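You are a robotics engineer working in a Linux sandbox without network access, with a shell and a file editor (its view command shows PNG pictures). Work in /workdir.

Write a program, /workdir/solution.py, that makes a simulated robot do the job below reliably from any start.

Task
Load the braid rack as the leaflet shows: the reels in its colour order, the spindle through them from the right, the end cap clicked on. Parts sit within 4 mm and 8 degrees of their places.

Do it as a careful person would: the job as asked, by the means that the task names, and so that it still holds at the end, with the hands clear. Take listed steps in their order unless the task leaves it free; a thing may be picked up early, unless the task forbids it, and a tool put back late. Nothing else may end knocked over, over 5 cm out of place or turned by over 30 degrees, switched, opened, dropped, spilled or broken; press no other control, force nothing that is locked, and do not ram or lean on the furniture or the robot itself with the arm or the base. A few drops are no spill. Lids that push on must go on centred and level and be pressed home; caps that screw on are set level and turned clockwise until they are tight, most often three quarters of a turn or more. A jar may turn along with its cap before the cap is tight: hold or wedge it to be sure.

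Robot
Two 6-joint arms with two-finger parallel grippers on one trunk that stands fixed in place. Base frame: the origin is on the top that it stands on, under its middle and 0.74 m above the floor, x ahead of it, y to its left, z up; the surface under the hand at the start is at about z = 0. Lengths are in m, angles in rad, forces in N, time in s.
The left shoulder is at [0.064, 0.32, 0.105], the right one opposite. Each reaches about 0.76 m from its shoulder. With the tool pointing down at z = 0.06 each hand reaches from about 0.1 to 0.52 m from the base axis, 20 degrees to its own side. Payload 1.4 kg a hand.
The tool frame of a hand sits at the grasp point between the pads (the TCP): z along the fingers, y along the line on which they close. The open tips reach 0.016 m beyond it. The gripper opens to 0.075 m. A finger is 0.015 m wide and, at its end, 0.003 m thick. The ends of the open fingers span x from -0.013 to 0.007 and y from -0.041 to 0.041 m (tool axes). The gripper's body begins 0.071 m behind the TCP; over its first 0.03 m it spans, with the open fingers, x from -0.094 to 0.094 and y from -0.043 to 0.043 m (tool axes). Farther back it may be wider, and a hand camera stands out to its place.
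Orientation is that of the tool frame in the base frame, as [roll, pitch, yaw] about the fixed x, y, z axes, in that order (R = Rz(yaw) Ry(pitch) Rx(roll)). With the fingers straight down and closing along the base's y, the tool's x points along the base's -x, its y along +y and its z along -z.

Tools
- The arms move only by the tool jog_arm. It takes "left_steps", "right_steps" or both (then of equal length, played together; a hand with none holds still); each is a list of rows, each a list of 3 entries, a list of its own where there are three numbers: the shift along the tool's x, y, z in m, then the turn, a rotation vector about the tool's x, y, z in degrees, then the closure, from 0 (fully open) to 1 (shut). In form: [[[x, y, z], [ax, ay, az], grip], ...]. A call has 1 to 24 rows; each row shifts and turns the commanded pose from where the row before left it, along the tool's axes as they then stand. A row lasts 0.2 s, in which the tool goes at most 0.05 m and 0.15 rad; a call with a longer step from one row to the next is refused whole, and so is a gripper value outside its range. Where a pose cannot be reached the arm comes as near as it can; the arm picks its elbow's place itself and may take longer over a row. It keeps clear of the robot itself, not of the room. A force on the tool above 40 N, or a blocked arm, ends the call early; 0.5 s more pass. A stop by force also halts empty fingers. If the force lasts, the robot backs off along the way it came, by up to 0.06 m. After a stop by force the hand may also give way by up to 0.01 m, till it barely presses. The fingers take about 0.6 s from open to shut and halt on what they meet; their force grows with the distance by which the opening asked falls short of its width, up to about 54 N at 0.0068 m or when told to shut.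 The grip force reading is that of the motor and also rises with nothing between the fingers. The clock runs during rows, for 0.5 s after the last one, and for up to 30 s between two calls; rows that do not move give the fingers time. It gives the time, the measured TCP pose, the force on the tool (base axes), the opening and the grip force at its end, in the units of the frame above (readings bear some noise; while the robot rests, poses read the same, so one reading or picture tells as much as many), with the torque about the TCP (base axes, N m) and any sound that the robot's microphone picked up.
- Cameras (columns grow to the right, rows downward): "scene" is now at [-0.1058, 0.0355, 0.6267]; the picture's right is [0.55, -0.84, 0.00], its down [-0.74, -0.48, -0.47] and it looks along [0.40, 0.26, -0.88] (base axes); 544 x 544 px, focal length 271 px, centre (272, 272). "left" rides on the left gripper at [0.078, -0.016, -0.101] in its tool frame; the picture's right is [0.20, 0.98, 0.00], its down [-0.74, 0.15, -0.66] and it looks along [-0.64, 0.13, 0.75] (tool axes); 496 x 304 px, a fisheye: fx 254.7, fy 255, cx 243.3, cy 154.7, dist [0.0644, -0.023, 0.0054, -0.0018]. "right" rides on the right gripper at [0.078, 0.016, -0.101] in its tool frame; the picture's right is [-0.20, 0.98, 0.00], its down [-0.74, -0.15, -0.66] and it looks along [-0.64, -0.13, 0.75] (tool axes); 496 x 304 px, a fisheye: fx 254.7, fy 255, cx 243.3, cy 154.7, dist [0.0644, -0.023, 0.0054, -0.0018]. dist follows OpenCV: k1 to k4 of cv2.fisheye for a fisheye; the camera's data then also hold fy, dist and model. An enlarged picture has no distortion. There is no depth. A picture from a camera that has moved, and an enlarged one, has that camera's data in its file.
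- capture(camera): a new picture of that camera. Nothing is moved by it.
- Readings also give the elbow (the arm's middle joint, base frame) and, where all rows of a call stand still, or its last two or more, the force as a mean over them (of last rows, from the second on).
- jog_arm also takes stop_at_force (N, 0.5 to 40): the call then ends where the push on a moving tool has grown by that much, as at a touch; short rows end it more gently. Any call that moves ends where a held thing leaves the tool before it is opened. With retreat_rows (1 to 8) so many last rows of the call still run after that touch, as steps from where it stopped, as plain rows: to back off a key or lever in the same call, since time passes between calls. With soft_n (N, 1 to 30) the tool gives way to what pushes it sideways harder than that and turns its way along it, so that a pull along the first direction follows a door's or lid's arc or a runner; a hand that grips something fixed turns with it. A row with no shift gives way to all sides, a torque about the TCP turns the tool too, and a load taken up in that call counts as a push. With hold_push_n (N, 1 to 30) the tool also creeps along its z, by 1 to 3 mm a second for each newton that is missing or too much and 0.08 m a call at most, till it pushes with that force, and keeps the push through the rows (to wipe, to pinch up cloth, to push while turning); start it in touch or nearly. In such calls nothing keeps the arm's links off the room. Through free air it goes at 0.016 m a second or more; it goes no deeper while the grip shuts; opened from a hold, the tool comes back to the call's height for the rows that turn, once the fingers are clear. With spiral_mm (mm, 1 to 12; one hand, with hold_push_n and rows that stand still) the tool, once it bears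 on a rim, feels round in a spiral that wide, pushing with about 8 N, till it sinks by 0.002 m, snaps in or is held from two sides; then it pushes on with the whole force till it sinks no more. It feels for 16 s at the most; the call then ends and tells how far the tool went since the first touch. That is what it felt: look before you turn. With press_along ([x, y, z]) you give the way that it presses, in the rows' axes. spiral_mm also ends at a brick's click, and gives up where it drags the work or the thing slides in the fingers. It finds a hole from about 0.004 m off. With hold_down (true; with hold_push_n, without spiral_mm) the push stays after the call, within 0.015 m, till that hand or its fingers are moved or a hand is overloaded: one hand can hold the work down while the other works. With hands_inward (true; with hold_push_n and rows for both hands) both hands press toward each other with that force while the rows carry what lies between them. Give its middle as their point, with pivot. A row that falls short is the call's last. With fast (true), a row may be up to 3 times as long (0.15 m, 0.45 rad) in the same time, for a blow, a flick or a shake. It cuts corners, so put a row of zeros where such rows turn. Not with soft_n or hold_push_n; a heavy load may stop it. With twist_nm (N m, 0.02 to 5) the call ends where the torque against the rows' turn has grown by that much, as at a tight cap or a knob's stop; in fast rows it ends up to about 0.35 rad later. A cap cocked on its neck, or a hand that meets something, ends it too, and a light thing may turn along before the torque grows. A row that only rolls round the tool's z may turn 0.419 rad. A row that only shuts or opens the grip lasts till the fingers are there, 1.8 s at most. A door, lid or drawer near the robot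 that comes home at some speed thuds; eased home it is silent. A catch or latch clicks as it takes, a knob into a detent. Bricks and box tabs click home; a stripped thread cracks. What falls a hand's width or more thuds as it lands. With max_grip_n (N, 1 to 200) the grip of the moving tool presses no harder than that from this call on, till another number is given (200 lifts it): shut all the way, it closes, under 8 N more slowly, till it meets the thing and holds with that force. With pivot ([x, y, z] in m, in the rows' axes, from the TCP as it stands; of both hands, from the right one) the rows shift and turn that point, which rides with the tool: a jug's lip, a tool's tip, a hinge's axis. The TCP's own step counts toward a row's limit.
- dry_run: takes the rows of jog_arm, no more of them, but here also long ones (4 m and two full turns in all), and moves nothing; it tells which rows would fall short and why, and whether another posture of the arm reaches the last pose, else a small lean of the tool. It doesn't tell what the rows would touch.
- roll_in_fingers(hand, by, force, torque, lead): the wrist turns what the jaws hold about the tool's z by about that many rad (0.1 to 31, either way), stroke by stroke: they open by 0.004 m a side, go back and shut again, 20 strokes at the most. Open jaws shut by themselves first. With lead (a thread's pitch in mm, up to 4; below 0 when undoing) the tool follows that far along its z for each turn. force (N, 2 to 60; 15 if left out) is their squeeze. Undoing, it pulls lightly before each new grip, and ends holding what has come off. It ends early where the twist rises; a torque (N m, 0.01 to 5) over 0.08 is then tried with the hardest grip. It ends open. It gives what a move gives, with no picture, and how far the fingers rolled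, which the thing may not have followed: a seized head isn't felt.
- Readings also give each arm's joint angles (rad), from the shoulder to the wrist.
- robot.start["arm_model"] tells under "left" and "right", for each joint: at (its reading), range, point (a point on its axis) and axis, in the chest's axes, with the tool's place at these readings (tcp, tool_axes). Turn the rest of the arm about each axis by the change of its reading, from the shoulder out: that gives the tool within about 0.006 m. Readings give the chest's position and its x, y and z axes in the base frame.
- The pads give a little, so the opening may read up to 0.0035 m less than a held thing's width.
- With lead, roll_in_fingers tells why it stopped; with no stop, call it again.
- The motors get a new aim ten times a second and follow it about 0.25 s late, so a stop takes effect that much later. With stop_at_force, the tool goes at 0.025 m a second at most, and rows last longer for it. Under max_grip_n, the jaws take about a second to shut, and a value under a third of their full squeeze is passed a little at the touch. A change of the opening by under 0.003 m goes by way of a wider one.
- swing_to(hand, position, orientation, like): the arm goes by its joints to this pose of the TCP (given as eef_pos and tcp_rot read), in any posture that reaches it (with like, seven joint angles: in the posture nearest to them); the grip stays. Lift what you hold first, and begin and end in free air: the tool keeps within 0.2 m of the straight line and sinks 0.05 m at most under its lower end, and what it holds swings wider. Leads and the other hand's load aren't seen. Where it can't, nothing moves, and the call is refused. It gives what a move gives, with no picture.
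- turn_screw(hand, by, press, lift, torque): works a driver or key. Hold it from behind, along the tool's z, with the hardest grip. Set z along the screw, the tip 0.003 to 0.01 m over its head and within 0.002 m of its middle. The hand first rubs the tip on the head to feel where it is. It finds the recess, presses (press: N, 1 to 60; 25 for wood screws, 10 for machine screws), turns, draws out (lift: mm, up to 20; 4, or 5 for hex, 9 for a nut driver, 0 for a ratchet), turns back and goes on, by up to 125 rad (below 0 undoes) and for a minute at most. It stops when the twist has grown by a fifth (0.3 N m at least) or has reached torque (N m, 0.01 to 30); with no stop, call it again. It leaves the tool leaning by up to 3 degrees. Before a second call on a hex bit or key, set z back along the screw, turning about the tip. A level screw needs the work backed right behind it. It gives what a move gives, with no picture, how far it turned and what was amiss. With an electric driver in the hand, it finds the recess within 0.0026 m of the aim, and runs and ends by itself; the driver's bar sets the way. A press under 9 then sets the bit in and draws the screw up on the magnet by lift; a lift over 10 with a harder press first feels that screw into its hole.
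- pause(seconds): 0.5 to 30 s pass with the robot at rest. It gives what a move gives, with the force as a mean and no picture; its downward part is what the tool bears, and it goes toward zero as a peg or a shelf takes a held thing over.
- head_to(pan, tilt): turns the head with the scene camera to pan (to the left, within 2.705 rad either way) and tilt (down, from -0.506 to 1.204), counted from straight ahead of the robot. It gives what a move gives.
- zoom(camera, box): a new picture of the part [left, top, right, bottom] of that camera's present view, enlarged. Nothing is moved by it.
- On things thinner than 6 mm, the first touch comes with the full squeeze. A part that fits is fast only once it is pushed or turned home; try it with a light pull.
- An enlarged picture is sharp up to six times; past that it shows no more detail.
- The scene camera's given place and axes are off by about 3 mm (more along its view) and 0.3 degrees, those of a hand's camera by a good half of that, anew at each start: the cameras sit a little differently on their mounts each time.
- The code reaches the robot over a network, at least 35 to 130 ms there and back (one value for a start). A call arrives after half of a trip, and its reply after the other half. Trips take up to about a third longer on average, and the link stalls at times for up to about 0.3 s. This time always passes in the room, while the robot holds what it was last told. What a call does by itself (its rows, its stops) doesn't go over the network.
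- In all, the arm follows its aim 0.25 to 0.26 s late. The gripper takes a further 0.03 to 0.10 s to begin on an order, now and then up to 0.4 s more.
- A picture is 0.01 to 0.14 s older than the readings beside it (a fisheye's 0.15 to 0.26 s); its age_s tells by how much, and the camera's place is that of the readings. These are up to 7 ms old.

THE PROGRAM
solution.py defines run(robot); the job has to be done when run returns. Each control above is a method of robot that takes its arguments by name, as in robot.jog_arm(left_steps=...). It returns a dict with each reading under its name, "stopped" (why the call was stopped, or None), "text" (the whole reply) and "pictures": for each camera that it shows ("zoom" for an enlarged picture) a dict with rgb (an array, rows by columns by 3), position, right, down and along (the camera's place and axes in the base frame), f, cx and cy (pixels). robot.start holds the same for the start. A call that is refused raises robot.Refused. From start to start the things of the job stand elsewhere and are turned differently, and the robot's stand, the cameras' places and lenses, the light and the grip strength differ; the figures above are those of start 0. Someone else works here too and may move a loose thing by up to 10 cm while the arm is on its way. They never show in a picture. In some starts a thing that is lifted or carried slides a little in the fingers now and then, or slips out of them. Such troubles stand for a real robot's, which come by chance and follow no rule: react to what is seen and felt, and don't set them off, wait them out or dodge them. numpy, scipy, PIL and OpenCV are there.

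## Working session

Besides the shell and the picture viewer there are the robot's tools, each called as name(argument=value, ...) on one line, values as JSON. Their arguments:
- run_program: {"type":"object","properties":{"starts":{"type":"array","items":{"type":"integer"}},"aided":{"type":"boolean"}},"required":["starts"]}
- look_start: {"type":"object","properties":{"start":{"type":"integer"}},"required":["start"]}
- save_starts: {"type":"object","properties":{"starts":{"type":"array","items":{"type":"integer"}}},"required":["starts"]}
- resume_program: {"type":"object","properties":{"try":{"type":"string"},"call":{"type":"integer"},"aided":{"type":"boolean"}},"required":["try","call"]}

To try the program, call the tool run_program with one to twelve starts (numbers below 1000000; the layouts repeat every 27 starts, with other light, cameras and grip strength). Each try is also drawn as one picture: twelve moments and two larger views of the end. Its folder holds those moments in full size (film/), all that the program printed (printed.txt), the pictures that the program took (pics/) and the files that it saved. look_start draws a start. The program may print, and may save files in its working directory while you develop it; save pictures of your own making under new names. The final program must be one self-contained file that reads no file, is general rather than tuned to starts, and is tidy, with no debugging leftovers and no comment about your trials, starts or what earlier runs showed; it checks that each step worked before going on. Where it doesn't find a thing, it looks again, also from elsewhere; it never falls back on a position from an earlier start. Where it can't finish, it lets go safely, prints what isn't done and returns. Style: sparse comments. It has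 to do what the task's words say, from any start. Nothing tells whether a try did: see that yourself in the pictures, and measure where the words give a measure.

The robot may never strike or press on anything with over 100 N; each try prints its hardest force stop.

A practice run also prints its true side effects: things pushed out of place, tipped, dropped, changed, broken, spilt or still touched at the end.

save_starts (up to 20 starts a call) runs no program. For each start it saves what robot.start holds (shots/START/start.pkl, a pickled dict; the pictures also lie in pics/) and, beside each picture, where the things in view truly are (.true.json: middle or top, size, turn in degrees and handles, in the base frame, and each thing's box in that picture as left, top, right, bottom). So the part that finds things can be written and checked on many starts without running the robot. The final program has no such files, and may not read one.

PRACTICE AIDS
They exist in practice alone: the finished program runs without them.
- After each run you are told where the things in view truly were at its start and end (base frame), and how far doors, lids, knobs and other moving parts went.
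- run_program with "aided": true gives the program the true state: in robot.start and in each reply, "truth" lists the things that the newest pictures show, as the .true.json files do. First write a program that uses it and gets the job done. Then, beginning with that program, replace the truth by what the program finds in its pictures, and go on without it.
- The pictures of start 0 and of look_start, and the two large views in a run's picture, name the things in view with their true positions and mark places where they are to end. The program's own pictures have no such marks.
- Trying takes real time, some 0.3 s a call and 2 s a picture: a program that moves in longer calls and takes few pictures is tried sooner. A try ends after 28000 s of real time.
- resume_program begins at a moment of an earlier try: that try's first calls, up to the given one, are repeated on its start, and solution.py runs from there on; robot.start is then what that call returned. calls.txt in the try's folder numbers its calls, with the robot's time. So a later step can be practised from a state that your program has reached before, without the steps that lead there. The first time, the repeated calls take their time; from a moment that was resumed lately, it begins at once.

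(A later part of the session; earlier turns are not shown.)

```bash
cd /workdir; cat dev/p3_arm.py dev/p4_find.py
```

```text
# ---------------------------------------------------------------- arms

PAD = np.array([-2.5, 0, 9]) * MM


class Trouble(Exception):
    """A step that did not work."""


class Arm:
    """An arm whose poses are true ones: what its readings are off by is learnt from its camera."""

    # Errors of the joints' zeros, of their play, of the camera's mount, of the arm's foot and of the held part.
    OFFSET, PLAY, MOUNT, FOOT, HOLD = (slice(k, k + 6) for k in range(0, 30, 6))
    PLAY_SIZE = 0.22 * DEG
    BACKLASH = np.array([0.05, 0, 0, 0.1, 0.2, 0.28]) * DEG
    STIFFNESS = np.array([250, 250, 250, 17.5, 15, 10])

    def __init__(self, robot, side):
        self.robot, self.side, start = robot, side, robot.start
        model = start['arm_model'][side]
        chest = frame(start['chest position'], np.transpose(start['chest axes']))
        self.real = np.linalg.norm(model['axis'], axis=1) > 0.5
        self.at, self.limits = np.array(model['at'])[self.real], np.array(model['range'])[self.real].T
        self.pivots = apply(chest, model['point'])[self.real]
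        self.axes = unit(model['axis'] @ chest[:3, :3].T)[self.real]
        self.home = chest @ frame(model['tcp'], Rotation.from_matrix(np.transpose(model['tool_axes'])).as_matrix())
        self.errors = np.zeros(30)
        self.doubt = block_diag(np.eye(6) * (2 * DEG) ** 2, np.eye(6) * self.PLAY_SIZE ** 2,
                                spread(1.8, 0.2), spread(6, 0.6), spread(0, 0))
        self.q, self.slack, self.grip, self.hold = self.at, np.zeros(6), 0.0, np.eye(4)
        self.take(start)
        self.command = self.read
        self.lens = start['pictures'][side]
        self.mount = inv(self.read) @ View(self.lens).pose

    def take(self, reply):
        q = np.array(reply[self.side + '_joint angles'])[self.real]
        travel = np.abs(q - self.q)
        kept = np.ones(30)
        kept[self.PLAY] = np.exp(-travel / 0.05)
        fresh = (1 - kept ** 2) * self.PLAY_SIZE ** 2
        fresh[self.OFFSET] = (0.4 * DEG) ** 2 * travel.max()
        self.errors, self.doubt = self.errors * kept, self.doubt * np.outer(kept, kept) + np.diag(fresh)
        self.slack = np.clip(self.slack - (q - self.q), -self.BACKLASH, self.BACKLASH)
        self.q, self.reply = q, reply
        self.read = frame(reply[self.side + '_eef_pos'],
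                          Rotation.from_euler('xyz', reply[self.side + '_tcp_rot']).as_matrix())
        self.rounding = inv(self.forward(q)[0]) @ self.read
        self.gap, self.force = reply[self.side + '_finger_gap'], np.array(reply[self.side + '_wrist_force'])

    def forward(self, q):
        """The tool's pose at these joint angles, and its Jacobian."""
        T, lines = np.eye(4), []
        for pivot, axis, angle in zip(self.pivots, self.axes, q - self.at):
            lines.append((apply(T, pivot), T[:3, :3] @ axis))
            R = rot(axis * angle)
            T = T @ frame(pivot - R @ pivot, R)
        T = T @ self.home
        pivots, axes = np.swapaxes(lines, 0, 1)
        return T, np.c_[np.cross(axes, T[:3, 3] - pivots), axes].T

    def true_pose(self, q, errors=None):
        errors = self.errors if errors is None else errors
        q = q + errors[self.OFFSET] + errors[self.PLAY] + self.slack
        return nudged(np.eye(4), errors[self.FOOT]) @ self.forward(q)[0]

    def solve(self, goal):
        """The joint readings for a true pose, and how far they stay from their limits (below 0: out of reach)."""
        goal = inv(nudged(np.eye(4), self.errors[self.FOOT])) @ goal
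        bearing = [np.arctan2(*(T[1::-1, 3] - self.pivots[0, 1::-1])) for T in (goal, self.home)]
        q = np.r_[self.at[0] + (bearing[0] - bearing[1]) * self.axes[0, 2], self.at[1:5], 0]
        for _ in range(40):
            T, J = self.forward(q)
            miss = np.r_[goal[:3, 3] - T[:3, 3], rotvec(goal[:3, :3] @ T[:3, :3].T)]
            if np.abs(miss).max() < 2e-5:
                break
            step = np.linalg.solve(J.T @ J + 1e-5 * np.eye(6), J.T @ miss)
            q = q + step * min(1, 0.5 / np.abs(step).max())
        q = q - self.errors[self.OFFSET] - self.errors[self.PLAY] - self.slack
        return q, min((q - self.limits[0]).min(), (self.limits[1] - q).min()) - 10 * np.abs(miss).max()

    def tool_by(self, errors):
        return self.true_pose(self.q, errors) @ self.rounding

    def camera_by(self, errors):
        return self.tool_by(errors) @ nudged(self.mount, errors[self.MOUNT])

    def part_by(self, errors):
        return self.tool_by(errors) @ nudged(self.hold, errors[self.HOLD])

    tool = property(lambda self: self.tool_by(self.errors))
    camera = property(lambda self: self.camera_by(self.errors))
    part = property(lambda self: self.part_by(self.errors))

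    def carry(self, pose, doubt):
        """Takes it that the hand holds a round part at about this pose; the doubt is that at the pads."""
        self.hold = inv(self.tool) @ axis_frame(pose[:3, 3], pose[:3, 1])
        lever = np.eye(6)
        lever[:3, 3:] = np.cross(np.eye(3), apply(inv(self.hold), PAD))
        self.errors[self.HOLD] = self.doubt[self.HOLD] = self.doubt[:, self.HOLD] = 0
        self.doubt[self.HOLD, self.HOLD] = lever @ doubt @ lever.T

    def tool_for(self, pose):
        """The tool's pose that brings the held part to this one."""
        return pose @ inv(self.hold @ nudged(np.eye(4), self.errors[self.HOLD] * (1, 1, 1, 1, 0, 1)))

    def rows(self, aims, pace):
        """Rows that take the commanded pose through the aims, given as the readings would give them."""
        rows = []
        for aim in aims:
            x = offset(self.command, aim)
            n = int(max(np.linalg.norm(x[:3]) / pace, np.linalg.norm(x[3:]) / min(5 * pace, 0.14))) + 1
            rows += [[(rot(-x[3:] * k / n) @ x[:3] / n).tolist(), (x[3:] / n / DEG).tolist(), self.grip]
                     for k in range(n)]
            self.command = aim
        return rows

    def play(self, aims, pace=0.035, rest=1, **options):
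        """Goes through the aims; tells whether it got to their end."""
        rows = self.rows(aims + [aims[-1]] * rest, pace)
        for k in range(0, len(rows), 24):
            reply = self.robot.jog_arm(**{self.side + '_steps': rows[k:k + 24]}, **options)
            self.take(reply)
            if reply['stopped'] or re.search('short|out of reach', reply['text']):
                self.command = self.read
                return False
        return True

    def aim(self, goal):
        return self.forward(np.clip(self.solve(goal)[0], self.limits[0] + 0.025, self.limits[1] - 0.025))[0]

    def move(self, goal, pace=0.035, **options):
        return self.play([self.aim(goal)], pace, **options)

    def travel(self, goal):
        """Swings over to a far pose by the joints, its height changing evenly."""
        q, z = self.solve(goal)[0], self.tool[2, 3]
        n, aims = int(np.abs(q - self.q).max() / 0.12) + 1, []
        for s in np.arange(1, n + 1) / n:
            T = self.true_pose(self.q + s * (q - self.q))
            T[2, 3] = z + s * (goal[2, 3] - z)
            aims.append(self.aim(T))
        return self.play(aims, 0.045)

    def miss(self, goal, point=(0, 0, 0)):
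        """How far a point that rides on the tool is from where the goal would have it."""
        return apply(goal, point) - apply(self.tool, point)

    def settle(self, goal, within=1 * MM, point=(0, 0, 0), tries=5):
        """Works against the joints' friction till the tool is at the goal."""
        for _ in range(tries):
            x = offset(self.tool, goal)
            if np.linalg.norm(self.miss(goal, point)) < within and np.linalg.norm(x[3:]) < 0.6 * DEG:
                return True
            self.play([nudged(self.command, 0.75 * x)])
        return np.linalg.norm(self.miss(goal, point)) < within

    def nudge(self, shift, point, **options):
        """Shifts a point on the tool by the three big joints alone; the wrist, which has most play, stays put."""
        T, J = self.forward(self.q)
        lever = T[:3, :3] @ point
        step = J[:, :3] @ np.linalg.solve(J[:3, :3] + np.cross(J[3:, :3].T, lever).T, shift)
        return self.play([frame(self.command[:3, 3] + step[:3], rot(step[3:]) @ self.command[:3, :3])], **options)

    def per_newton(self, way, point):
        """The commanded pose, as a function of the force with which the tool is to push at a point from here."""
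        q, command, (T, J) = self.q, self.command, self.forward(self.q)
        give = J.T @ np.r_[way, np.cross(point - self.tool[:3, 3], way)] / self.STIFFNESS
        return lambda force: self.forward(q + force * give)[0] @ inv(T) @ command

    def lag(self, way):
        return way @ (self.command[:3, 3] - self.read[:3, 3])

    def set_grip(self, gap, **options):
        self.grip = float(np.clip(1 - gap / 0.0752, 0, 1))
        self.play([self.command], **options)

    def pixel(self, X):
        C = apply(inv(self.camera), X)
        across = np.linalg.norm(C[..., :2], axis=-1, keepdims=True) + 1e-9
        angle = np.arctan2(across, C[..., 2:]).clip(0, 1.4)
        angle *= np.polyval(np.r_[self.lens['dist'][::-1], 1], angle ** 2)
        return C[..., :2] * angle / across * self.lens['f'] + (self.lens['cx'], self.lens['cy'])

    def look(self, points, border=6):
        """An enlarged picture that holds the points, as far as the camera's view does."""
        view = zoom(self.robot, self.side, self.pixel(points), border, self.lens['rgb'].shape)
        view.pose = self.camera
        return view

    def observe(self, view, shape, place, least=0.5, blur=spread(0.25, 0.15)):
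        """Kalman step: a thing whose pose is place(errors) is sought in a view, and the errors are corrected."""
        own, pose, now = view.source == self.side, place(self.errors), self.camera

        def seeming(errors):
            return now @ inv(self.camera_by(errors)) @ place(errors) if own else place(errors)
        H = np.transpose([offset(pose, seeming(self.errors + d)) / 1e-5 for d in np.eye(30) * 1e-5])
        doubt = H @ self.doubt @ H.T + blur
        rough = np.sqrt(np.trace(doubt[3:, 3:])) > 2 * DEG
        fit = search(shape, view, [pose], doubt, *((60, 10, 10) if rough else (8, 3, 3)))
        if fit.share < least or fit.support < 15:
            return False
        gain = self.doubt @ H.T
        self.errors = self.errors + gain @ np.linalg.solve(doubt, offset(pose, fit.pose))
        self.doubt = self.doubt - gain @ fit.info @ np.linalg.inv(np.eye(6) + doubt @ fit.info) @ gain.T
        self.doubt = (self.doubt + self.doubt.T) / 2
        return True


def zoom(robot, camera, uv, border, shape):
    """The enlarged square of a camera's view that holds the pixels."""
    size = np.array(shape[1::-1])
    low, high = uv.min(0).clip(0, size), uv.max(0).clip(0, size)
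    half = np.clip((high - low).max() / 2 + border, size.max() / 12, size.min() / 2)
    middle = np.clip((low + high) / 2, half, size - half)
    box = np.r_[middle - half, middle + half].round().astype(int).tolist()
    return View(robot.zoom(camera=camera, box=box)['pictures']['zoom'], camera)


# ---------------------------------------------------------------- finding things by colour

COLOURS = ('red', 'yellow', 'green', 'blue', 'pink')

# Log of red to green, of blue to green and of brightness, each against the work board's wood: middle and width.
TINTS = {
    'red': ((0.85, 0.34, -0.8), (0.2, 0.15, 0.5)),
    'yellow': ((0.12, -0.62, -0.5), (0.13, 0.22, 0.5)),
    'green': ((-0.72, -0.15, -0.9), (0.25, 0.17, 0.5)),
    'blue': ((-0.62, 0.68, -0.9), (0.25, 0.2, 0.5)),
    'pink': ((0.36, 0.34, -0.3), (0.14, 0.12, 0.4)),
    'rack': ((0.22, -0.02, -0.75), (0.11, 0.13, 0.4)),
    'cap': ((-0.27, 0.29, -1.55), (0.2, 0.12, 0.45)),
    'spindle': ((-0.12, 0.22, -0.1), (0.1, 0.11, 0.45)),
    'paper': ((-0.1, 0.22, 0.3), (0.08, 0.09, 0.2)),
}
CELL = 2 * MM
TABLE = np.stack(np.meshgrid(np.arange(0, 0.56, CELL), np.arange(-0.4, 0.85, CELL), 0.0, indexing='ij'), -1)[:, :, 0]


def tints(rgb):
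    L = np.log(np.asarray(rgb, np.float32) + 15)
    return np.stack([L[..., 0] - L[..., 1], L[..., 2] - L[..., 1], L.mean(-1)], -1)


def board_tint(tint):
    """The tint of the bright, warm surface among these: the work board."""
    warm = tint[(tint[:, 0] > -0.03) & (np.abs(tint[:, 0] - tint[:, 1] - 0.53) < 0.31)]
    return np.median(warm[warm[:, 2] > np.median(warm[:, 2]) - 0.1], 0) if len(warm) else np.array([0.1, -0.25, 5])


def likeness(tint, name):
    middle, width = TINTS[name]
    return np.exp(-0.5 * np.square(np.square((tint - middle) / width).sum(-1)) / 4).astype(np.float32)


def peaks(score, apart, count, least):
    found = np.argwhere((score == ndimage.maximum_filter(score, apart)) & (score > least))
    return sorted(map(tuple, found), key=lambda p: -score[p])[:count]


def spots(like, width, length, count=3):
    """Places and headings at which a map of the table holds a patch of this size, the best first."""
    r = int(0.6 * length / CELL) + 8
    x, y = np.mgrid[-r:r + 1, -r:r + 1] * CELL
    yaws, scores = np.arange(-90, 90, 4 if length > 2 * width - CELL else 180) * DEG, []
    for yaw in yaws:
        out = np.maximum(np.abs(x * np.cos(yaw) + y * np.sin(yaw)) - width / 2,
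                         np.abs(y * np.cos(yaw) - x * np.sin(yaw)) - length / 2)
        inside, round_it = out <= 0, (out > 0.2 * width) & (out < 0.2 * width + 10 * MM)
        scores.append(cv2.filter2D(like, -1, inside / inside.sum() - 1.4 * round_it / round_it.sum()))
    best = np.argmax(scores, 0)
    return [(TABLE[p], yaws[best[p]]) for p in peaks(cv2.GaussianBlur(np.max(scores, 0), (0, 0), 1), r, count, 0.15)]


def stances(name, place, yaw):
    """The poses in which a part may lie at a spot, and the doubt of each."""
    def turned(*angles):
        return [frame(place, rot(EZ * (yaw + a * DEG))) for a in angles]
    if name == 'rack':
        return [raised(T, -0.025) for T in turned(0)], spread(7, (0.2, 0.2, 3))
    if name == 'spindle':
        return [along(T, -KNOB_LENGTH / 2) for T in turned(0, 180)], spread((4, 10, 6), (2, 0.1, 2))
    if name == 'cap':
        return turned(*range(0, 360, 30)), spread(8, (2, 0.1, 12))
    return turned(*range(0, 180, 30)), spread((10, 10, 8), (2, 0.1, 12))


def printed_places(tint):
    """Pixels round which there is much print on paper."""
    paper = cv2.morphologyEx(likeness(tint, 'paper'), cv2.MORPH_CLOSE, np.ones((21, 21)))
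    ink = cv2.morphologyEx(tint[..., 2], cv2.MORPH_BLACKHAT, np.ones((21, 21))).clip(0, 0.6)
    return [np.array(p[::-1]) for p in peaks(cv2.GaussianBlur(paper * ink, (0, 0), 20), 60, 3, 0.01)]


def colour_rows(tint):
    """The orders, from left to right, of all rows of five touching reels that are drawn on paper."""
    paper = likeness(tint, 'paper') > 0.3
    drawn = ndimage.binary_fill_holes(paper) & ~paper
    like = np.array([cv2.GaussianBlur(likeness(tint, c) * drawn, (0, 0), 2.5) for c in COLOURS])
    ends = sorted((p[::-1] for m in like for p in peaks(m, 15, 8, 0.25)))
    rows = []
    for a, b in itertools.combinations(np.array(ends), 2):
        u, v = np.linspace(a, b, 21).round().astype(int).T
        bands = like[:, v[::5], u[::5]]
        order = bands.argmax(0)
        if len(set(order)) == 5 and bands.max(0).min() > 0.4 and drawn[v, u].mean() > 0.9:
            rows.append([COLOURS[k] for k in order])
    return rows
```

```bash
cd /workdir; cat dev/p5_job.py
```

```text
# ---------------------------------------------------------------- the job

TIP, MOUTH = EY * SPINDLE_HALF, -EY * CAP_HALF
AIMS = np.array([(0, 0, 0), (0, 0, 0), (0, 0, 2), (0, 0, -2), (2, 0, 0), (-2, 0, 0)]) * MM
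LOOKOUTS = {'left': ((0.03, 0.2), (0.03, 0.32), (-0.07, 0.2), (-0.05, 0.36), (0.05, 0.1), (0, -0.05)),
            'right': ((-0.05, -0.3), (0, -0.4), (0.05, -0.25))}

# Width and length of the patch that a part shows from above, and its height over the board.
PATCHES = {'rack': (0.09, 0.18, 0.025), 'spindle': (0.008, 0.19, 0.022), 'cap': (0.024, 0.024, 0.019),
           'reel': (0.04, 0.04, 0.029)}


def grip_on(tilt, place=0.0):
    """The tool in a part's frame: jaws across its axis, camera on its -y side, fingers leaning toward +y."""
    R = np.c_[-EY, -EX, -EZ] @ rot(-tilt * DEG * EY)
    return frame(EY * place - R @ PAD, R)


def hand_points(arm, gap):
    """Points on the fingers' edges and the camera's case, in the tool frame."""
    edge = np.array([(7, 2, -64), (6.7, 0, 16), (-5.9, 0, 16), (-42.5, 1.3, -28), (-94, 2, -62)]) * MM
    edge = np.vstack([np.linspace(a, b, 16) for a, b in zip(edge, edge[1:])]) + EY * gap / 2
    case = np.array(list(itertools.product((-21, 0, 21), (-21, 0, 21), (2, -23)))) * MM
    return np.vstack([edge, edge * (1, -1, 1), apply(arm.mount, case)])


class Job:
    def __init__(self, robot):
        self.robot = robot
        self.left, self.right = Arm(robot, 'left'), Arm(robot, 'right')
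        self.scene = View(robot.start['pictures']['scene'])
        self.parts = {}
        self.order = []
        self.board = {}

    @property
    def rack(self):
        return self.parts['rack']

    def shape(self, name):
        return {'rack': RACK, 'spindle': SPINDLE, 'cap': CAP}.get(name, REEL)

    def on_rack(self, y, z):
        return self.rack @ frame((0, y, z))

    def seat(self, colour):
        return self.on_rack((2 - self.order.index(colour)) * POCKET_PITCH, SEAT_HEIGHT)

    def room(self, arm, tool, gap, but):
        """How near the hand would come to the other parts."""
        P = apply(tool, hand_points(arm, gap))
        return min(self.shape(n).distance(apply(inv(T), P)) for n, T in self.parts.items() if n != but)

    def corners(self, *names):
        return np.vstack([apply(self.parts[n], self.shape(n).corners()) for n in names])

    def screen(self, view, name):
        """Tells a view what may hide this part in it, and where its camera is now thought to be."""
        view.screens = [(self.shape(n), T, 0.5 * MM) for n, T in self.parts.items() if n != name]
        for arm in (self.left, self.right):
            if view.source == arm.side:
                view.pose = arm.camera
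            view.screens.append((hand_shape(arm.gap), arm.tool, (1.5 if view.source == arm.side else 3) * MM))
        return view

    def look_over(self, points, border=4):
        return zoom(self.robot, 'scene', self.scene.pixel(points), border, self.scene.rgb.shape)

    def see_rack(self, arm, view=None):
        view = view or arm.look(self.corners('rack'))
        return arm.observe(self.screen(view, 'rack'), RACK, lambda _: self.rack, 0.35)

    def see_mount(self, arm):
        hand = hand_shape(arm.gap)
        arm.observe(arm.look(apply(arm.tool, hand.creases[:, :3])), hand, arm.tool_by)

    def see_landmarks(self, arm):
        """Corrects an arm by the reel that lies best in its view."""
        eye = arm.camera
        aside = {n: np.linalg.norm(unit(T[:3, 3] - eye[:3, 3]) - unit(eye[:3, 2] - 0.7 * EZ))
                 for n, T in self.parts.items() if n in COLOURS}
        if aside and min(aside.values()) < 0.35:
            name = min(aside, key=aside.get)
            view = self.screen(arm.look(self.corners(name), 50), name).shrunk(0.6)
            arm.observe(view, REEL, lambda _: self.parts[name], 0.65, spread(2, 1.5))

    def measure(self, name, view, guesses, doubt, least=0.55):
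        shape, view = self.shape(name), self.screen(view, name)
        if np.trace(doubt[:3, :3]) > (8 * MM) ** 2:
            coarse = view.shrunk(np.linalg.norm(guesses[0][:3, 3] - view.pose[:3, 3]) / view.f / (0.45 * MM))
            guesses, doubt = [search(shape, coarse, guesses, doubt, 24, 10).pose], spread(2, (1, 0.1, 2))
        fit = search(shape, view, guesses, doubt)
        if fit.share < least or fit.support < 30:
            return False
        if name in COLOURS:
            uv = view.outline(REEL, fit.pose)[1]
            tint = tints(sample(view.smooth, (uv[None] + uv.mean(0)) / 2)) - self.board[view.source]
            if likeness(tint, name).mean() < 0.25:
                return False
        self.parts[name] = fit.pose
        return True

    def seek(self, names, arm=None):
        """Looks for parts with a hand's camera or the head's: by colour first, then by shape in a close view."""
        camera, eye = (arm.side, arm.camera[:3, 3]) if arm else ('scene', self.scene.pose[:3, 3])
        rgb = np.asarray(self.robot.capture(camera=camera)['pictures'][camera]['rgb'])
        floor = self.rack[2, 3] if 'rack' in self.parts else 0.01
        for name in [n for n in names if n not in self.parts]:
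            width, length, height = PATCHES.get(name, PATCHES['reel'])
            X = TABLE + EZ * (floor + height)
            uv = (arm or self.scene).pixel(X)
            seen = ((uv > 0) & (uv < rgb.shape[1::-1])).all(-1) & (unit(eye - X)[..., 2] > 0.62)
            if arm:
                seen[seen] = ~hand_shape(arm.gap).hides(*(apply(inv(arm.tool), P) for P in (eye, X[seen])), 4 * MM)
            tint = tints(sample(rgb, uv))
            self.board[camera] = board_tint(tint[seen])
            for place, yaw in spots(likeness(tint - self.board[camera], name) * seen, width, length):
                guesses, doubt = stances(name, place + EZ * (floor + height), yaw)
                points = np.vstack([apply(T, self.shape(name).corners()) for T in guesses])
                if self.measure(name, arm.look(points, 15) if arm else self.look_over(points, 6), guesses, doubt):
                    break
        return all(n in self.parts for n in names)

    def survey(self, arm, *names):
        """Finds parts from the head or from where the hand is, else from above the board, stretch by stretch."""
        if all(n in self.parts for n in names) or self.seek(names) or self.seek(names, arm):
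            return
        for x, y in LOOKOUTS[arm.side]:
            arm.travel(self.rack @ frame((x, y, 0.115)) @ grip_on(0))
            self.see_landmarks(arm)
            if self.seek(names, arm):
                return
        raise Trouble('not found: ' + ', '.join(n for n in names if n not in self.parts))

    def glances(self):
        """Turns the head about, for as long as the caller asks for another view."""
        pan, tilt = self.robot.start['head pan, tilt']
        yield
        for turn, nod in ((0.5, 0), (-0.5, 0), (0, -0.3), (0, 0)):
            self.robot.head_to(pan=pan + turn, tilt=tilt + nod)
            self.scene = View(self.robot.capture(camera='scene')['pictures']['scene'])
            yield

    def find_rack(self):
        if not any(self.seek(['rack']) for _ in self.glances()):
            raise Trouble('the rack was not found')

    def read_leaflet(self):
        for _ in self.glances():
            places = printed_places(tints(self.scene.smooth) - self.board['scene'])
            for uv in sorted(places, key=lambda p: np.linalg.norm(p - self.scene.pixel(self.rack[:3, 3]))):
                view = zoom(self.robot, 'scene', uv[None], 0.18 * self.scene.size, self.scene.rgb.shape)
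                rows = colour_rows(tints(view.smooth) - self.board['scene'])
                if rows and all(row == rows[0] for row in rows):
                    self.order = rows[0]
                    return
        raise Trouble('the leaflet could not be read')

    def calibrate(self, arm, *stations):
        """Shows a hand's camera the rack and its own fingers."""
        for y, z, tilt in stations:
            arm.travel(self.on_rack(y, z) @ grip_on(tilt))
            if not self.see_rack(arm):
                raise Trouble('the %s hand does not see the rack' % arm.side)
        self.see_mount(arm)

    def see_held(self, arm, name, fresh=False):
        """Where a held part sits in the hand and, from the same picture, where the hand is by the rack."""
        self.parts[name] = arm.part
        view = self.screen(arm.look(self.corners(name, 'rack'), 8), name)
        for doubt, least in ((spread(1, (1, 0.1, 1)), 0.6), (spread((2, 4, 4), (8, 0.1, 2)), 0.45))[fresh:]:
            arm.carry(arm.part, doubt)
            if arm.observe(view, self.shape(name), arm.part_by, least):
                self.parts[name] = arm.part
                self.see_rack(arm, view)
                self.parts[name] = arm.part
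                return
        raise Trouble('the %s is not in the hand' % name)

    def bring(self, arm, pose, within, pace=0.015, point=(0, 0, 0)):
        goal = arm.tool_for(pose)
        arm.move(goal, pace)
        return arm.settle(goal, within, apply(inv(goal) @ pose, point))

    def pick(self, arm, name, grip, width, force, least=0.55):
        arm.travel(raised(levelled(self.parts[name]) @ grip, 0.07))
        for height, doubt in ((0.025, spread((8, 8, 6), (1.5, 0.1, 4))), (0, spread(2, (1, 0.1, 1.5)))):
            if not self.measure(name, arm.look(self.corners(name), 25), [self.parts[name]], doubt, least):
                raise Trouble('the %s is not where it was' % name)
            goal = raised(levelled(self.parts[name]) @ grip, height)
            arm.move(goal, 0.02)
            arm.settle(goal, 1.5 * MM, PAD)
        arm.set_grip(0, max_grip_n=force)
        arm.carry(self.parts[name], spread(2, 2))
        if abs(arm.gap - width) > 4 * MM:
            raise Trouble('the %s was missed' % name)
        arm.move(raised(goal, 0.075), 0.02)

    def reel_grip(self, colour):
        """The grip that leaves the hand most room, and the wrist some, where the reel lies and in its pocket."""
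        arm, seat = self.left, self.seat(colour)

        def merit(choice):
            grip = grip_on(*choice)
            room = min(self.room(arm, T @ grip, 2 * REEL_RADIUS - 2 * MM, colour)
                       for T in (levelled(self.parts[colour]), seat))
            margin = min(arm.solve(raised(seat, h) @ grip)[1] for h in (0, 0.055))
            return min(room / MM, 4) - 0.3 * abs(choice[1]) / MM - 0.03 * abs(choice[0] - 10) + 50 * min(margin - 0.1, 0)
        return grip_on(*max(itertools.product(range(-3, 28, 3), np.arange(-4, 3) * MM), key=merit))

    def load_reel(self, colour):
        arm, seat = self.left, self.seat(colour)
        self.pick(arm, colour, self.reel_grip(colour), 2 * REEL_RADIUS, 30)
        aside = along(seat, {0: -4, 4: 2}.get(self.order.index(colour), -2) * MM)
        arm.travel(arm.tool_for(raised(aside, 0.06)))
        self.see_held(arm, colour, True)
        for pose, within in ((raised(aside, 0.055), 1.5), (raised(aside, 0.021), 1.5), (raised(seat, 0.02), 0.8),
                             (raised(seat, 0.002), 1.5)):
            self.bring(arm, pose, within * MM)
            self.see_held(arm, colour)
        arm.set_grip(0.068)
        arm.move(raised(arm.tool, 0.065), 0.02)
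        self.parts[colour] = seat
        view = arm.look(self.corners(colour, 'rack'), 8)
        self.see_rack(arm, view)
        if not self.measure(colour, view, [seat], spread(2, (3, 0.1, 3))):
            raise Trouble('the %s reel is not in its pocket' % colour)
        arm.grip = 0.0

    def see_from_head(self, arm, name):
        """Corrects a held part's height, which the hand's camera tells least well."""
        view = self.look_over(self.corners(name, 'rack'))
        fit = search(RACK, self.screen(view, 'rack'), [self.rack], spread((3, 3, 1), 0.3), 4, 2, 2)
        if fit.share > 0.5:
            view.pose = self.rack @ inv(fit.pose) @ view.pose
            arm.carry(arm.part, spread((0.3, 0.5, 2.5), (0.7, 0.1, 0.2)))
            arm.observe(self.screen(view, name), self.shape(name), arm.part_by, 0.4)

    def line_up(self, arm, name, pose, end):
        """Brings the leading end of a held part, by sight, in line with where the pose has it."""
        for step in range(6):
            if step % 2 == 0:
                self.see_held(arm, name)
                self.see_from_head(arm, name)
            miss = apply(pose, end) - apply(arm.part, end)
            miss -= pose[:3, 1] * (pose[:3, 1] @ miss)
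            if np.linalg.norm(miss) > 0.9 * MM:
                arm.nudge(0.8 * miss, apply(inv(arm.tool) @ arm.part, end))
            elif step % 2 == 0:
                return

    def slide(self, arm, name, pose, end, stride=5 * MM, steer=0.0):
        """Pushes a held part, that end first, along its axis in short steps; tells whether it got to the pose."""
        way = unit(pose[:3, :3] @ end)
        usual = np.clip(arm.lag(way), 1 * MM, 3 * MM)
        for step in range(40):
            left = way @ (pose[:3, 3] - arm.part[:3, 3])
            if left < 1.5 * MM or arm.lag(way) > usual + 7 * MM:
                break
            x = offset(arm.tool, arm.tool_for(shifted(pose, -left * way)))
            x[:3] *= max(0, 1 - 0.7 * MM / np.linalg.norm(x[:3]))
            arm.play([shifted(nudged(arm.command, steer * x), way * min(left + 1 * MM, stride))], 0.006)
            if steer and step % 3 == 1:
                self.see_held(arm, name)
        if arm.lag(way) > usual + 3 * MM:
            arm.play([shifted(arm.command, way * (usual + 2 * MM - arm.lag(way)))])
        return left < 4 * MM

    def approach(self, arm, name, touch, end):
        """Brings a held part in line, 5 mm short of the pose at which its leading end would touch."""
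        way = unit(touch[:3, :3] @ end)
        self.bring(arm, shifted(touch, -0.016 * way), 1.5 * MM)
        self.see_held(arm, name)
        self.slide(arm, name, shifted(touch, -0.005 * way), end, 10 * MM, 0.5)
        self.line_up(arm, name, touch, end)

    def thread_spindle(self):
        arm, home = self.right, self.on_rack(SPINDLE_HOME, HOLE_HEIGHT)
        entry = along(home, KNOB_LENGTH - 2 * SPINDLE_HALF)
        self.pick(arm, 'spindle', grip_on(28, 10 * MM - SPINDLE_HALF), 24 * MM, 200, 0.3)
        arm.travel(arm.tool_for(raised(along(entry, -0.02), 0.04)))
        self.see_held(arm, 'spindle', True)
        for aim in AIMS:
            self.approach(arm, 'spindle', entry @ frame(aim), TIP)
            if self.slide(arm, 'spindle', along(entry, 0.01), TIP):
                break
        else:
            raise Trouble('the spindle does not enter the rack')
        hole = self.on_rack(-RACK_INSIDE, HOLE_HEIGHT)
        for aim in AIMS[1:]:
            lean = hole @ frame(R=rot(np.cross(EY, aim) / RACK_INSIDE / 1.5)) @ inv(hole)
            if all(self.slide(arm, 'spindle', *leg) for leg in (
                    (lean @ along(home, -0.034), TIP, 10 * MM, 0.5), (along(home, -0.02), TIP, 4 * MM),
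                    (home, TIP, 7 * MM, 0.5))):
                self.see_held(arm, 'spindle')
                return
            self.slide(arm, 'spindle', along(arm.part, -0.02), -TIP)
        raise Trouble('the spindle does not go through')

    def span(self):
        """How far the held cap is from the held spindle's middle."""
        return self.rack[:3, 1] @ (self.left.part[:3, 3] - self.right.part[:3, 3])

    def squeeze(self, forces):
        """Presses cap and spindle together (apart, below 0) with these forces in turn, then eases off.

        Tells whether the cap was heard to snap on and how far it moved from the spindle."""
        axis = self.rack[:3, 1]
        aims = {arm: arm.per_newton(way, arm.part[:3, 3]) for arm, way in ((self.left, -axis), (self.right, axis))}

        def push(*forces):
            reply = self.robot.jog_arm(**{arm.side + '_steps': arm.rows([aim(f) for f in forces], 0.05)
                                          for arm, aim in aims.items()})
            for arm in aims:
                arm.take(reply)
                arm.command = arm.read if reply['stopped'] else arm.command
            return bool(re.search('heard.*(snap|click)', reply['text'])), reply['stopped']
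        before = self.span()
        for force in forces:
            snapped, stopped = push(force, force, force)
            moved = self.span() - before
            if snapped or stopped or abs(moved) > 15 * MM:
                break
        return (not stopped and push(*np.linspace(force, 0, 7)[1:], 0)[0]) or snapped, moved

    def fit_cap(self):
        arm, home = self.left, self.on_rack(CAP_HOME, HOLE_HEIGHT - 0.4 * MM)
        touch = along(home, 13 * MM)
        self.pick(arm, 'cap', raised(grip_on(-10, 2 * MM), 3.5 * MM), 24 * MM, 200, 0.4)
        arm.travel(arm.tool_for(raised(along(touch, 0.016), 0.04)))
        self.see_held(arm, 'cap', True)
        for aim in AIMS:
            self.slide(self.right, 'spindle', self.on_rack(SPINDLE_HOME, HOLE_HEIGHT), TIP)
            self.approach(arm, 'cap', touch @ frame(aim), MOUTH)
            self.slide(arm, 'cap', along(home, 2 * MM), MOUTH)
            self.right.take(arm.reply)
            if self.span() < SPINDLE_HALF + 5 * MM and self.squeeze((4, 8, 11, 14, 16, 18, 20, 22))[0]:
                if self.squeeze((-3, -5))[1] < 9 * MM:
                    return
            if not self.slide(arm, 'cap', along(touch, 0.008), -MOUTH):
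                break
        raise Trouble('the cap was not heard to click on')

    def release(self, arm):
        arm.set_grip(min(arm.gap + 0.026, 0.075))
        arm.move(raised(arm.tool, max(self.rack[2, 3] + 0.12 - arm.tool[2, 3], 0)), 0.02)
        arm.grip = 0.0

    def park(self, arm):
        arm.travel(self.on_rack(0.25 if arm is self.left else -0.38, 0.115) @ grip_on(0))

    def attempt(self, arm, name, step):
        for tries_left in (2, 1, 0):
            try:
                self.survey(arm, name)
                return step()
            except Trouble as trouble:
                print('trouble', trouble)
                if not tries_left:
                    raise
                self.release(arm)
                self.parts.pop(name, None)

    def work(self):
        self.find_rack()
        self.read_leaflet()
        self.calibrate(self.right, (-0.06, 0.11, 15), (-0.18, 0.1, 25))
        self.park(self.right)
        self.calibrate(self.left, (-0.03, 0.115, 0), (0.03, 0.115, 20))
        self.survey(self.left, *COLOURS, 'cap')
        for colour in self.order:
            self.attempt(self.left, colour, lambda: self.load_reel(colour))
        self.park(self.left)
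        self.attempt(self.right, 'spindle', self.thread_spindle)
        self.attempt(self.left, 'cap', self.fit_cap)
        for arm in (self.left, self.right):
            self.release(arm)
            self.park(arm)
```

```bash
cd /workdir; cat dev/p9_debug.py dev/x11.py dev/util.py; ls runs; nproc; free -g
```

```text
# ---------------------------------------------------------------- DEBUG (development only)
import pickle, time, traceback, inspect
from PIL import Image
np.set_printoptions(precision=1, suppress=True, linewidth=200)
_log = open('log.txt', 'w')
JOB = None
def say(*a):
    print(*a, file=_log, flush=True)
def sx(x): return np.r_[x[:3] / MM, x[3:] / DEG]
def ps(T): return f'{T[:3, 3] / MM} ax{np.degrees(np.array([np.arctan2(-T[0, 1], T[1, 1]), np.arcsin(np.clip(T[2, 1], -1, 1))]))}'
def who():
    return '<'.join(f.function for f in inspect.stack(0)[2:6] if f.function not in ('<module>', 'run', 'wrapped', '<genexpr>'))
def draw(view, items, scale=1.5, gamma=0.8):
    im = cv2.resize((255 * (view.rgb / 255.) ** gamma).astype(np.uint8), None, fx=scale, fy=scale, interpolation=cv2.INTER_CUBIC)
    for shape, T in items:
        P, uv, n = view.outline(shape, T)
        if not len(P): continue
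        gap, st = view.nearest_edges(uv, n, 2.5)
        for u, m, g, s in zip(uv, n, gap, st):
            t = np.array([-m[1], m[0]]) * 1.5; a = ((u - t + .5) * scale - .5) * 16; b = ((u + t + .5) * scale - .5) * 16
            cv2.line(im, tuple(a.astype(int).tolist()), tuple(b.astype(int).tolist()), (0, 255, 255) if abs(g) < 1 and s > .3 else (255, 0, 255), 1, cv2.LINE_AA, 4)
    return im
_search = search; _n = [0]
NAMES = {id(RACK): 'rack', id(REEL): 'reel', id(CAP): 'cap', id(SPINDLE): 'spindle'}
def search(shape, view, guesses, doubt, *a, **k):
    views = [view]; t = time.process_time(); fit = _search(shape, view, guesses, doubt, *a, **k); _n[0] += 1
    nm = NAMES.get(id(shape), 'other')
    sd = sx(np.sqrt(np.diag(np.linalg.inv(fit.info + np.linalg.inv(doubt)))))
    say(f'  fit{_n[0]:03d} {nm} call{getattr(views[0], "call", 0)} share {fit.share:.2f} sup {fit.support:.0f} chi {fit.surprise:.0f} d{sx(offset(guesses[0], fit.pose))} sd{sd} at {ps(fit.pose)} {time.process_time() - t:.1f}s {who()}')
    Image.fromarray(np.hstack([cv2.resize(draw(v, [(shape, fit.pose)]), (744, 744)) for v in views])).save(f'fit{_n[0]:03d}_{nm}.jpg', quality=85)
    pickle.dump(dict(views=[dict(call=getattr(v, 'call', 0), size=v.size, pose=v.pose, screens=[(NAMES.get(id(s), getattr(s, 'gap', None)), T, m) for s, T, m in v.screens]) for v in views], guesses=guesses, doubt=doubt, shape=nm, pose=fit.pose, a=a, k=k), open(f'fit{_n[0]:03d}.pkl', 'wb'))
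    return fit
_hand_shape = hand_shape
def hand_shape(gap):
    s = _hand_shape(gap); s.gap = gap; return s
_zoom = zoom
def zoom(robot, *a, **k):
    v = _zoom(robot, *a, **k); v.call = robot.n; return v
_shrunk = View.shrunk
def shrunk(self, k):
    v = _shrunk(self, k); v.call = getattr(self, 'call', 0); return v
View.shrunk = shrunk
class Spy:
    def __init__(s, robot): s.robot = robot; s.start = robot.start; s.n = 0; s.Refused = robot.Refused
    def __getattr__(s, name):
        def wrapped(**k):
            s.n += 1
            r = getattr(s.robot, name)(**k)
            if name not in ('zoom', 'capture'):
                ex = [x for x in r['text'].split('\n') if not x.startswith(('left_', 'right_', 'chest', 'head', 'time_s', 'left joints', 'right joints'))]
                if ex or r.get('stopped'): say('  !!', s.n, r.get('stopped'), ex)
            if 'left_steps' in k and 'right_steps' in k: say(s.n, 'both', *[f"{a[0]} {np.array(r[a + '_eef_pos']) / MM} {np.degrees(r[a + '_tcp_rot'])} F{np.array(r[a + '_wrist_force'])}" for a in ('left', 'right')])
            if 'truth' in r and name == 'zoom':
                now = {(t['name'], tuple(t['centre']), t.get('yaw') if abs(t.get('tilt') - 90) > 3 else 0, t.get('tilt')) for t in r['truth'] if t['name'] in ('braid reel', 'steel spindle', 'end cap', 'braid rack')}
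                new = now - s.__dict__.setdefault('seen', set()); s.seen |= now
                if new: say('  truth', s.n, *sorted(new))
            return r
        return wrapped
_play = Arm.play
def play(self, aims, *a, **k):
    ok = _play(self, aims, *a, **k)
    lag = offset(self.read, self.command)
    say(f'{self.robot.n} t{self.reply["time_s"]} {self.side[0]} {who()} tcp{self.tool[:3, 3] / MM} lag{self.read[:3, :3] @ lag[:3] / MM}{self.read[:3, :3] @ lag[3:] / DEG} F{self.force} gap {self.gap / MM:.1f} gf {self.reply[self.side + "_gripper_force"]} {k or ""} {"" if ok else "STOPPED"}')
    return ok
Arm.play = play
_settle = Arm.settle
def settle(self, goal, within=1 * MM, point=(0, 0, 0), *a, **k):
    say('   before settle', self.miss(goal, point) / MM)
    ok = _settle(self, goal, within, point, *a, **k)
    say('   settled', ok, self.miss(goal, point) / MM, offset(self.tool, goal)[3:] / DEG); return ok
Arm.settle = settle
def checkpoint(job, name):
    st = dict(job={k: v for k, v in job.__dict__.items() if k not in ('robot', 'left', 'right', 'scene')}, n=job.robot.n, scene=job.scene, arms={a.side: {k: v for k, v in a.__dict__.items() if k != 'robot'} for a in (job.left, job.right)})
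    st['scene'] = job.scene.__dict__
    pickle.dump(st, open(f'ck_{name}.pkl', 'wb')); say('##### checkpoint', name, 'call', job.robot.n)
def restore(robot, f):
    st = pickle.load(open(f, 'rb')); job = Job.__new__(Job); job.robot = robot; job.__dict__.update(st['job']); robot.n = st['n']
    job.scene = View.__new__(View); job.scene.__dict__.update(st['scene'])
    for side, d in st['arms'].items():
        a = Arm.__new__(Arm); a.__dict__.update(d); a.robot = robot; setattr(job, side, a)
    return job
_attempt = Job.attempt
def attempt(self, arm, name, step):
    checkpoint(self, name)
    return _attempt(self, arm, name, step)
Job.attempt = attempt
_T = Trouble.__init__
def _init(self, *a):
    say('TROUBLE', *a); Exception.__init__(self, *a)
Trouble.__init__ = _init
def run(robot):
    robot = Spy(robot); job = Job(robot)
    try:
        job.work(); print('done')
    except Exception:
        say(traceback.format_exc()); print(traceback.format_exc()[-300:])
import json,pickle,glob,sys,os
from PIL import Image
for _f in ('p1_geom','p2_vision','p3_arm'): exec(open(f'/workdir/dev/{_f}.py').read())
np.set_printoptions(precision=2,suppress=True,linewidth=180)
def loadpic(f):
    f=f.replace('.png','');c=json.load(open(f+'.json'));c={k:np.array(v) if isinstance(v,list) else v for k,v in c.items()}
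    c['rgb']=np.array(Image.open(f+'.png').convert('RGB'));return c
def draw(view,items,scale=2,gamma=0.8):
    im=cv2.resize((255*(view.rgb/255.)**gamma).astype(np.uint8),None,fx=scale,fy=scale,interpolation=cv2.INTER_CUBIC)
    for shape,T in items:
        P,uv,n=view.outline(shape,T)
        if not len(P): continue
        gap,st=view.nearest_edges(uv,n,2.5)
        for u,m,g,s in zip(uv,n,gap,st):
            t=np.array([-m[1],m[0]])*1.5;a=((u-t+.5)*scale-.5)*16;b=((u+t+.5)*scale-.5)*16
            cv2.line(im,tuple(a.astype(int).tolist()),tuple(b.astype(int).tolist()),(0,255,255) if abs(g)<1 and s>.3 else (255,0,255),1,cv2.LINE_AA,4)
    return im
def mont(ims,cols,f='/workdir/m.png'):
    h=max(i.shape[0] for i in ims);w=max(i.shape[1] for i in ims);M=np.zeros((h*((len(ims)+cols-1)//cols),w*cols,3),np.uint8)
    for k,i in enumerate(ims): M[h*(k//cols):h*(k//cols)+i.shape[0],w*(k%cols):w*(k%cols)+i.shape[1]]=i
    Image.fromarray(M).save(f)
def sx(x): return np.r_[x[:3]/MM,x[3:]/DEG]
def bundle(build,D,free,views,Ts,reaches,prior=None,sig=3.0,pose_info=None):
    D=dict(D);D0=dict(D);Ts=list(Ts);n=len(free);m=len(views)
    for reach in reaches:
        S=build(D);Sd=[build({**D,k:D[k]+0.01}) for k in free]
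        rows=[];gaps=[];sts=[]
        for j,(v,T) in enumerate(zip(views,Ts)):
            J,gap,st=edge_equations(v,S,T,reach);P,uv,nm,k=v.outline(S,T);eye=apply(inv(T),v.pose[:3,3])
            A=np.zeros((len(P),n+6*m));A[:,n+6*j:n+6*j+6]=J
            for a,s in enumerate(Sd):
                Q=s.edges(eye)[0]
                if len(Q)==len(S.edges(eye)[0]): A[:,a]=((Q[k]-P)*J[:,:3]).sum(1)/0.01
            rows.append(A);gaps.append(gap);sts.append(st)
        A=np.vstack(rows);gap=np.hstack(gaps);st=np.hstack(sts);x=np.zeros(n+6*m);sp=max(.3*reach,.7)
        H0=np.diag(np.r_[[1/sig**2]*n,np.tile([1e4]*3+[200]*3 if pose_info is None else pose_info,m)])
        for _ in range(5):
            w=st/(1+((gap-A@x)/sp)**2)**2/sp**2;H=A.T@(A*w[:,None])+H0;x=np.linalg.solve(H,A.T@(w*gap))
        for a,k in enumerate(free):D[k]+=x[a]
        Ts=[nudged(T,x[n+6*j:n+6*j+6]) for j,T in enumerate(Ts)]
    sd=np.sqrt(np.diag(np.linalg.inv(H)))
    print(' '.join(f'{k}={D[k]:.2f}({sd[a]:.2f})' for a,k in enumerate(free)))
    return D,Ts
SH=dict(rack=RACK,reel=REEL,cap=CAP,spindle=SPINDLE)
def loadfit(d,n):
    p=pickle.load(open(f'/workdir/runs/{d}/fit{n:03d}.pkl','rb'));vs=[]
    for w in p['views']:
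        zs=[int(l.split()[0]) for l in open(f'/workdir/runs/{d}/calls.txt') if l.strip().endswith('zoom')];fs=sorted(glob.glob(f'/workdir/runs/{d}/pics/*_zoom.png'),key=lambda f:int(f.split('/')[-1].split('_')[0]))
        v=View(loadpic(fs[zs.index(w['call'])-len(zs)]));v=v.shrunk(w['size']/v.size);v.pose=w['pose'];v.screens=[(SH[s] if s in SH else Shape() if s is None else hand_shape(s),T,m) for s,T,m in w['screens']];vs.append(v)
    return p,vs
003_start0
004_start0
005_start0
006_start0
007_start1
007_start2
007_start3
008_start2
009_start2
010_start2
011_start2
012_start2
013_start2
014_start2
015_start2
016_start2
017_start2
018_start2
019_start10
019_start11
019_start14
019_start15
019_start16
019_start19
019_start21
019_start24
019_start4
019_start6
019_start7
019_start9
020_start10
020_start11
020_start15
020_start21
020_start4
020_start6
021_start15
021_start21
021_start4
022_start100
022_start101
022_start102
022_start103
022_start104
022_start105
022_start106
022_start107
022_start108
022_start109
022_start110
022_start4
2
               total        used        free      shared  buff/cache   available
Mem:               3           0           3           0           0           3
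Swap:              0           0           0
```

```bash
cd /workdir; grep -n "checkpoint\|TROUBLE\|!!" runs/022_start100/log.txt | cut -c1-220; tail -20 runs/022_start100/printed.txt; ls runs/022_start100 | grep -v fit
```

```text
42:##### checkpoint red call 35
92:##### checkpoint yellow call 65
139:##### checkpoint green call 92
189:##### checkpoint blue call 122
237:##### checkpoint pink call 150
288:##### checkpoint spindle call 181
371:##### checkpoint cap call 241
413:  !! 269 None ['heard: snap']
done
calls.txt
ck_blue.pkl
ck_cap.pkl
ck_green.pkl
ck_pink.pkl
ck_red.pkl
ck_spindle.pkl
ck_yellow.pkl
film
film.png
log.txt
pics
printed.txt
solution.py
```

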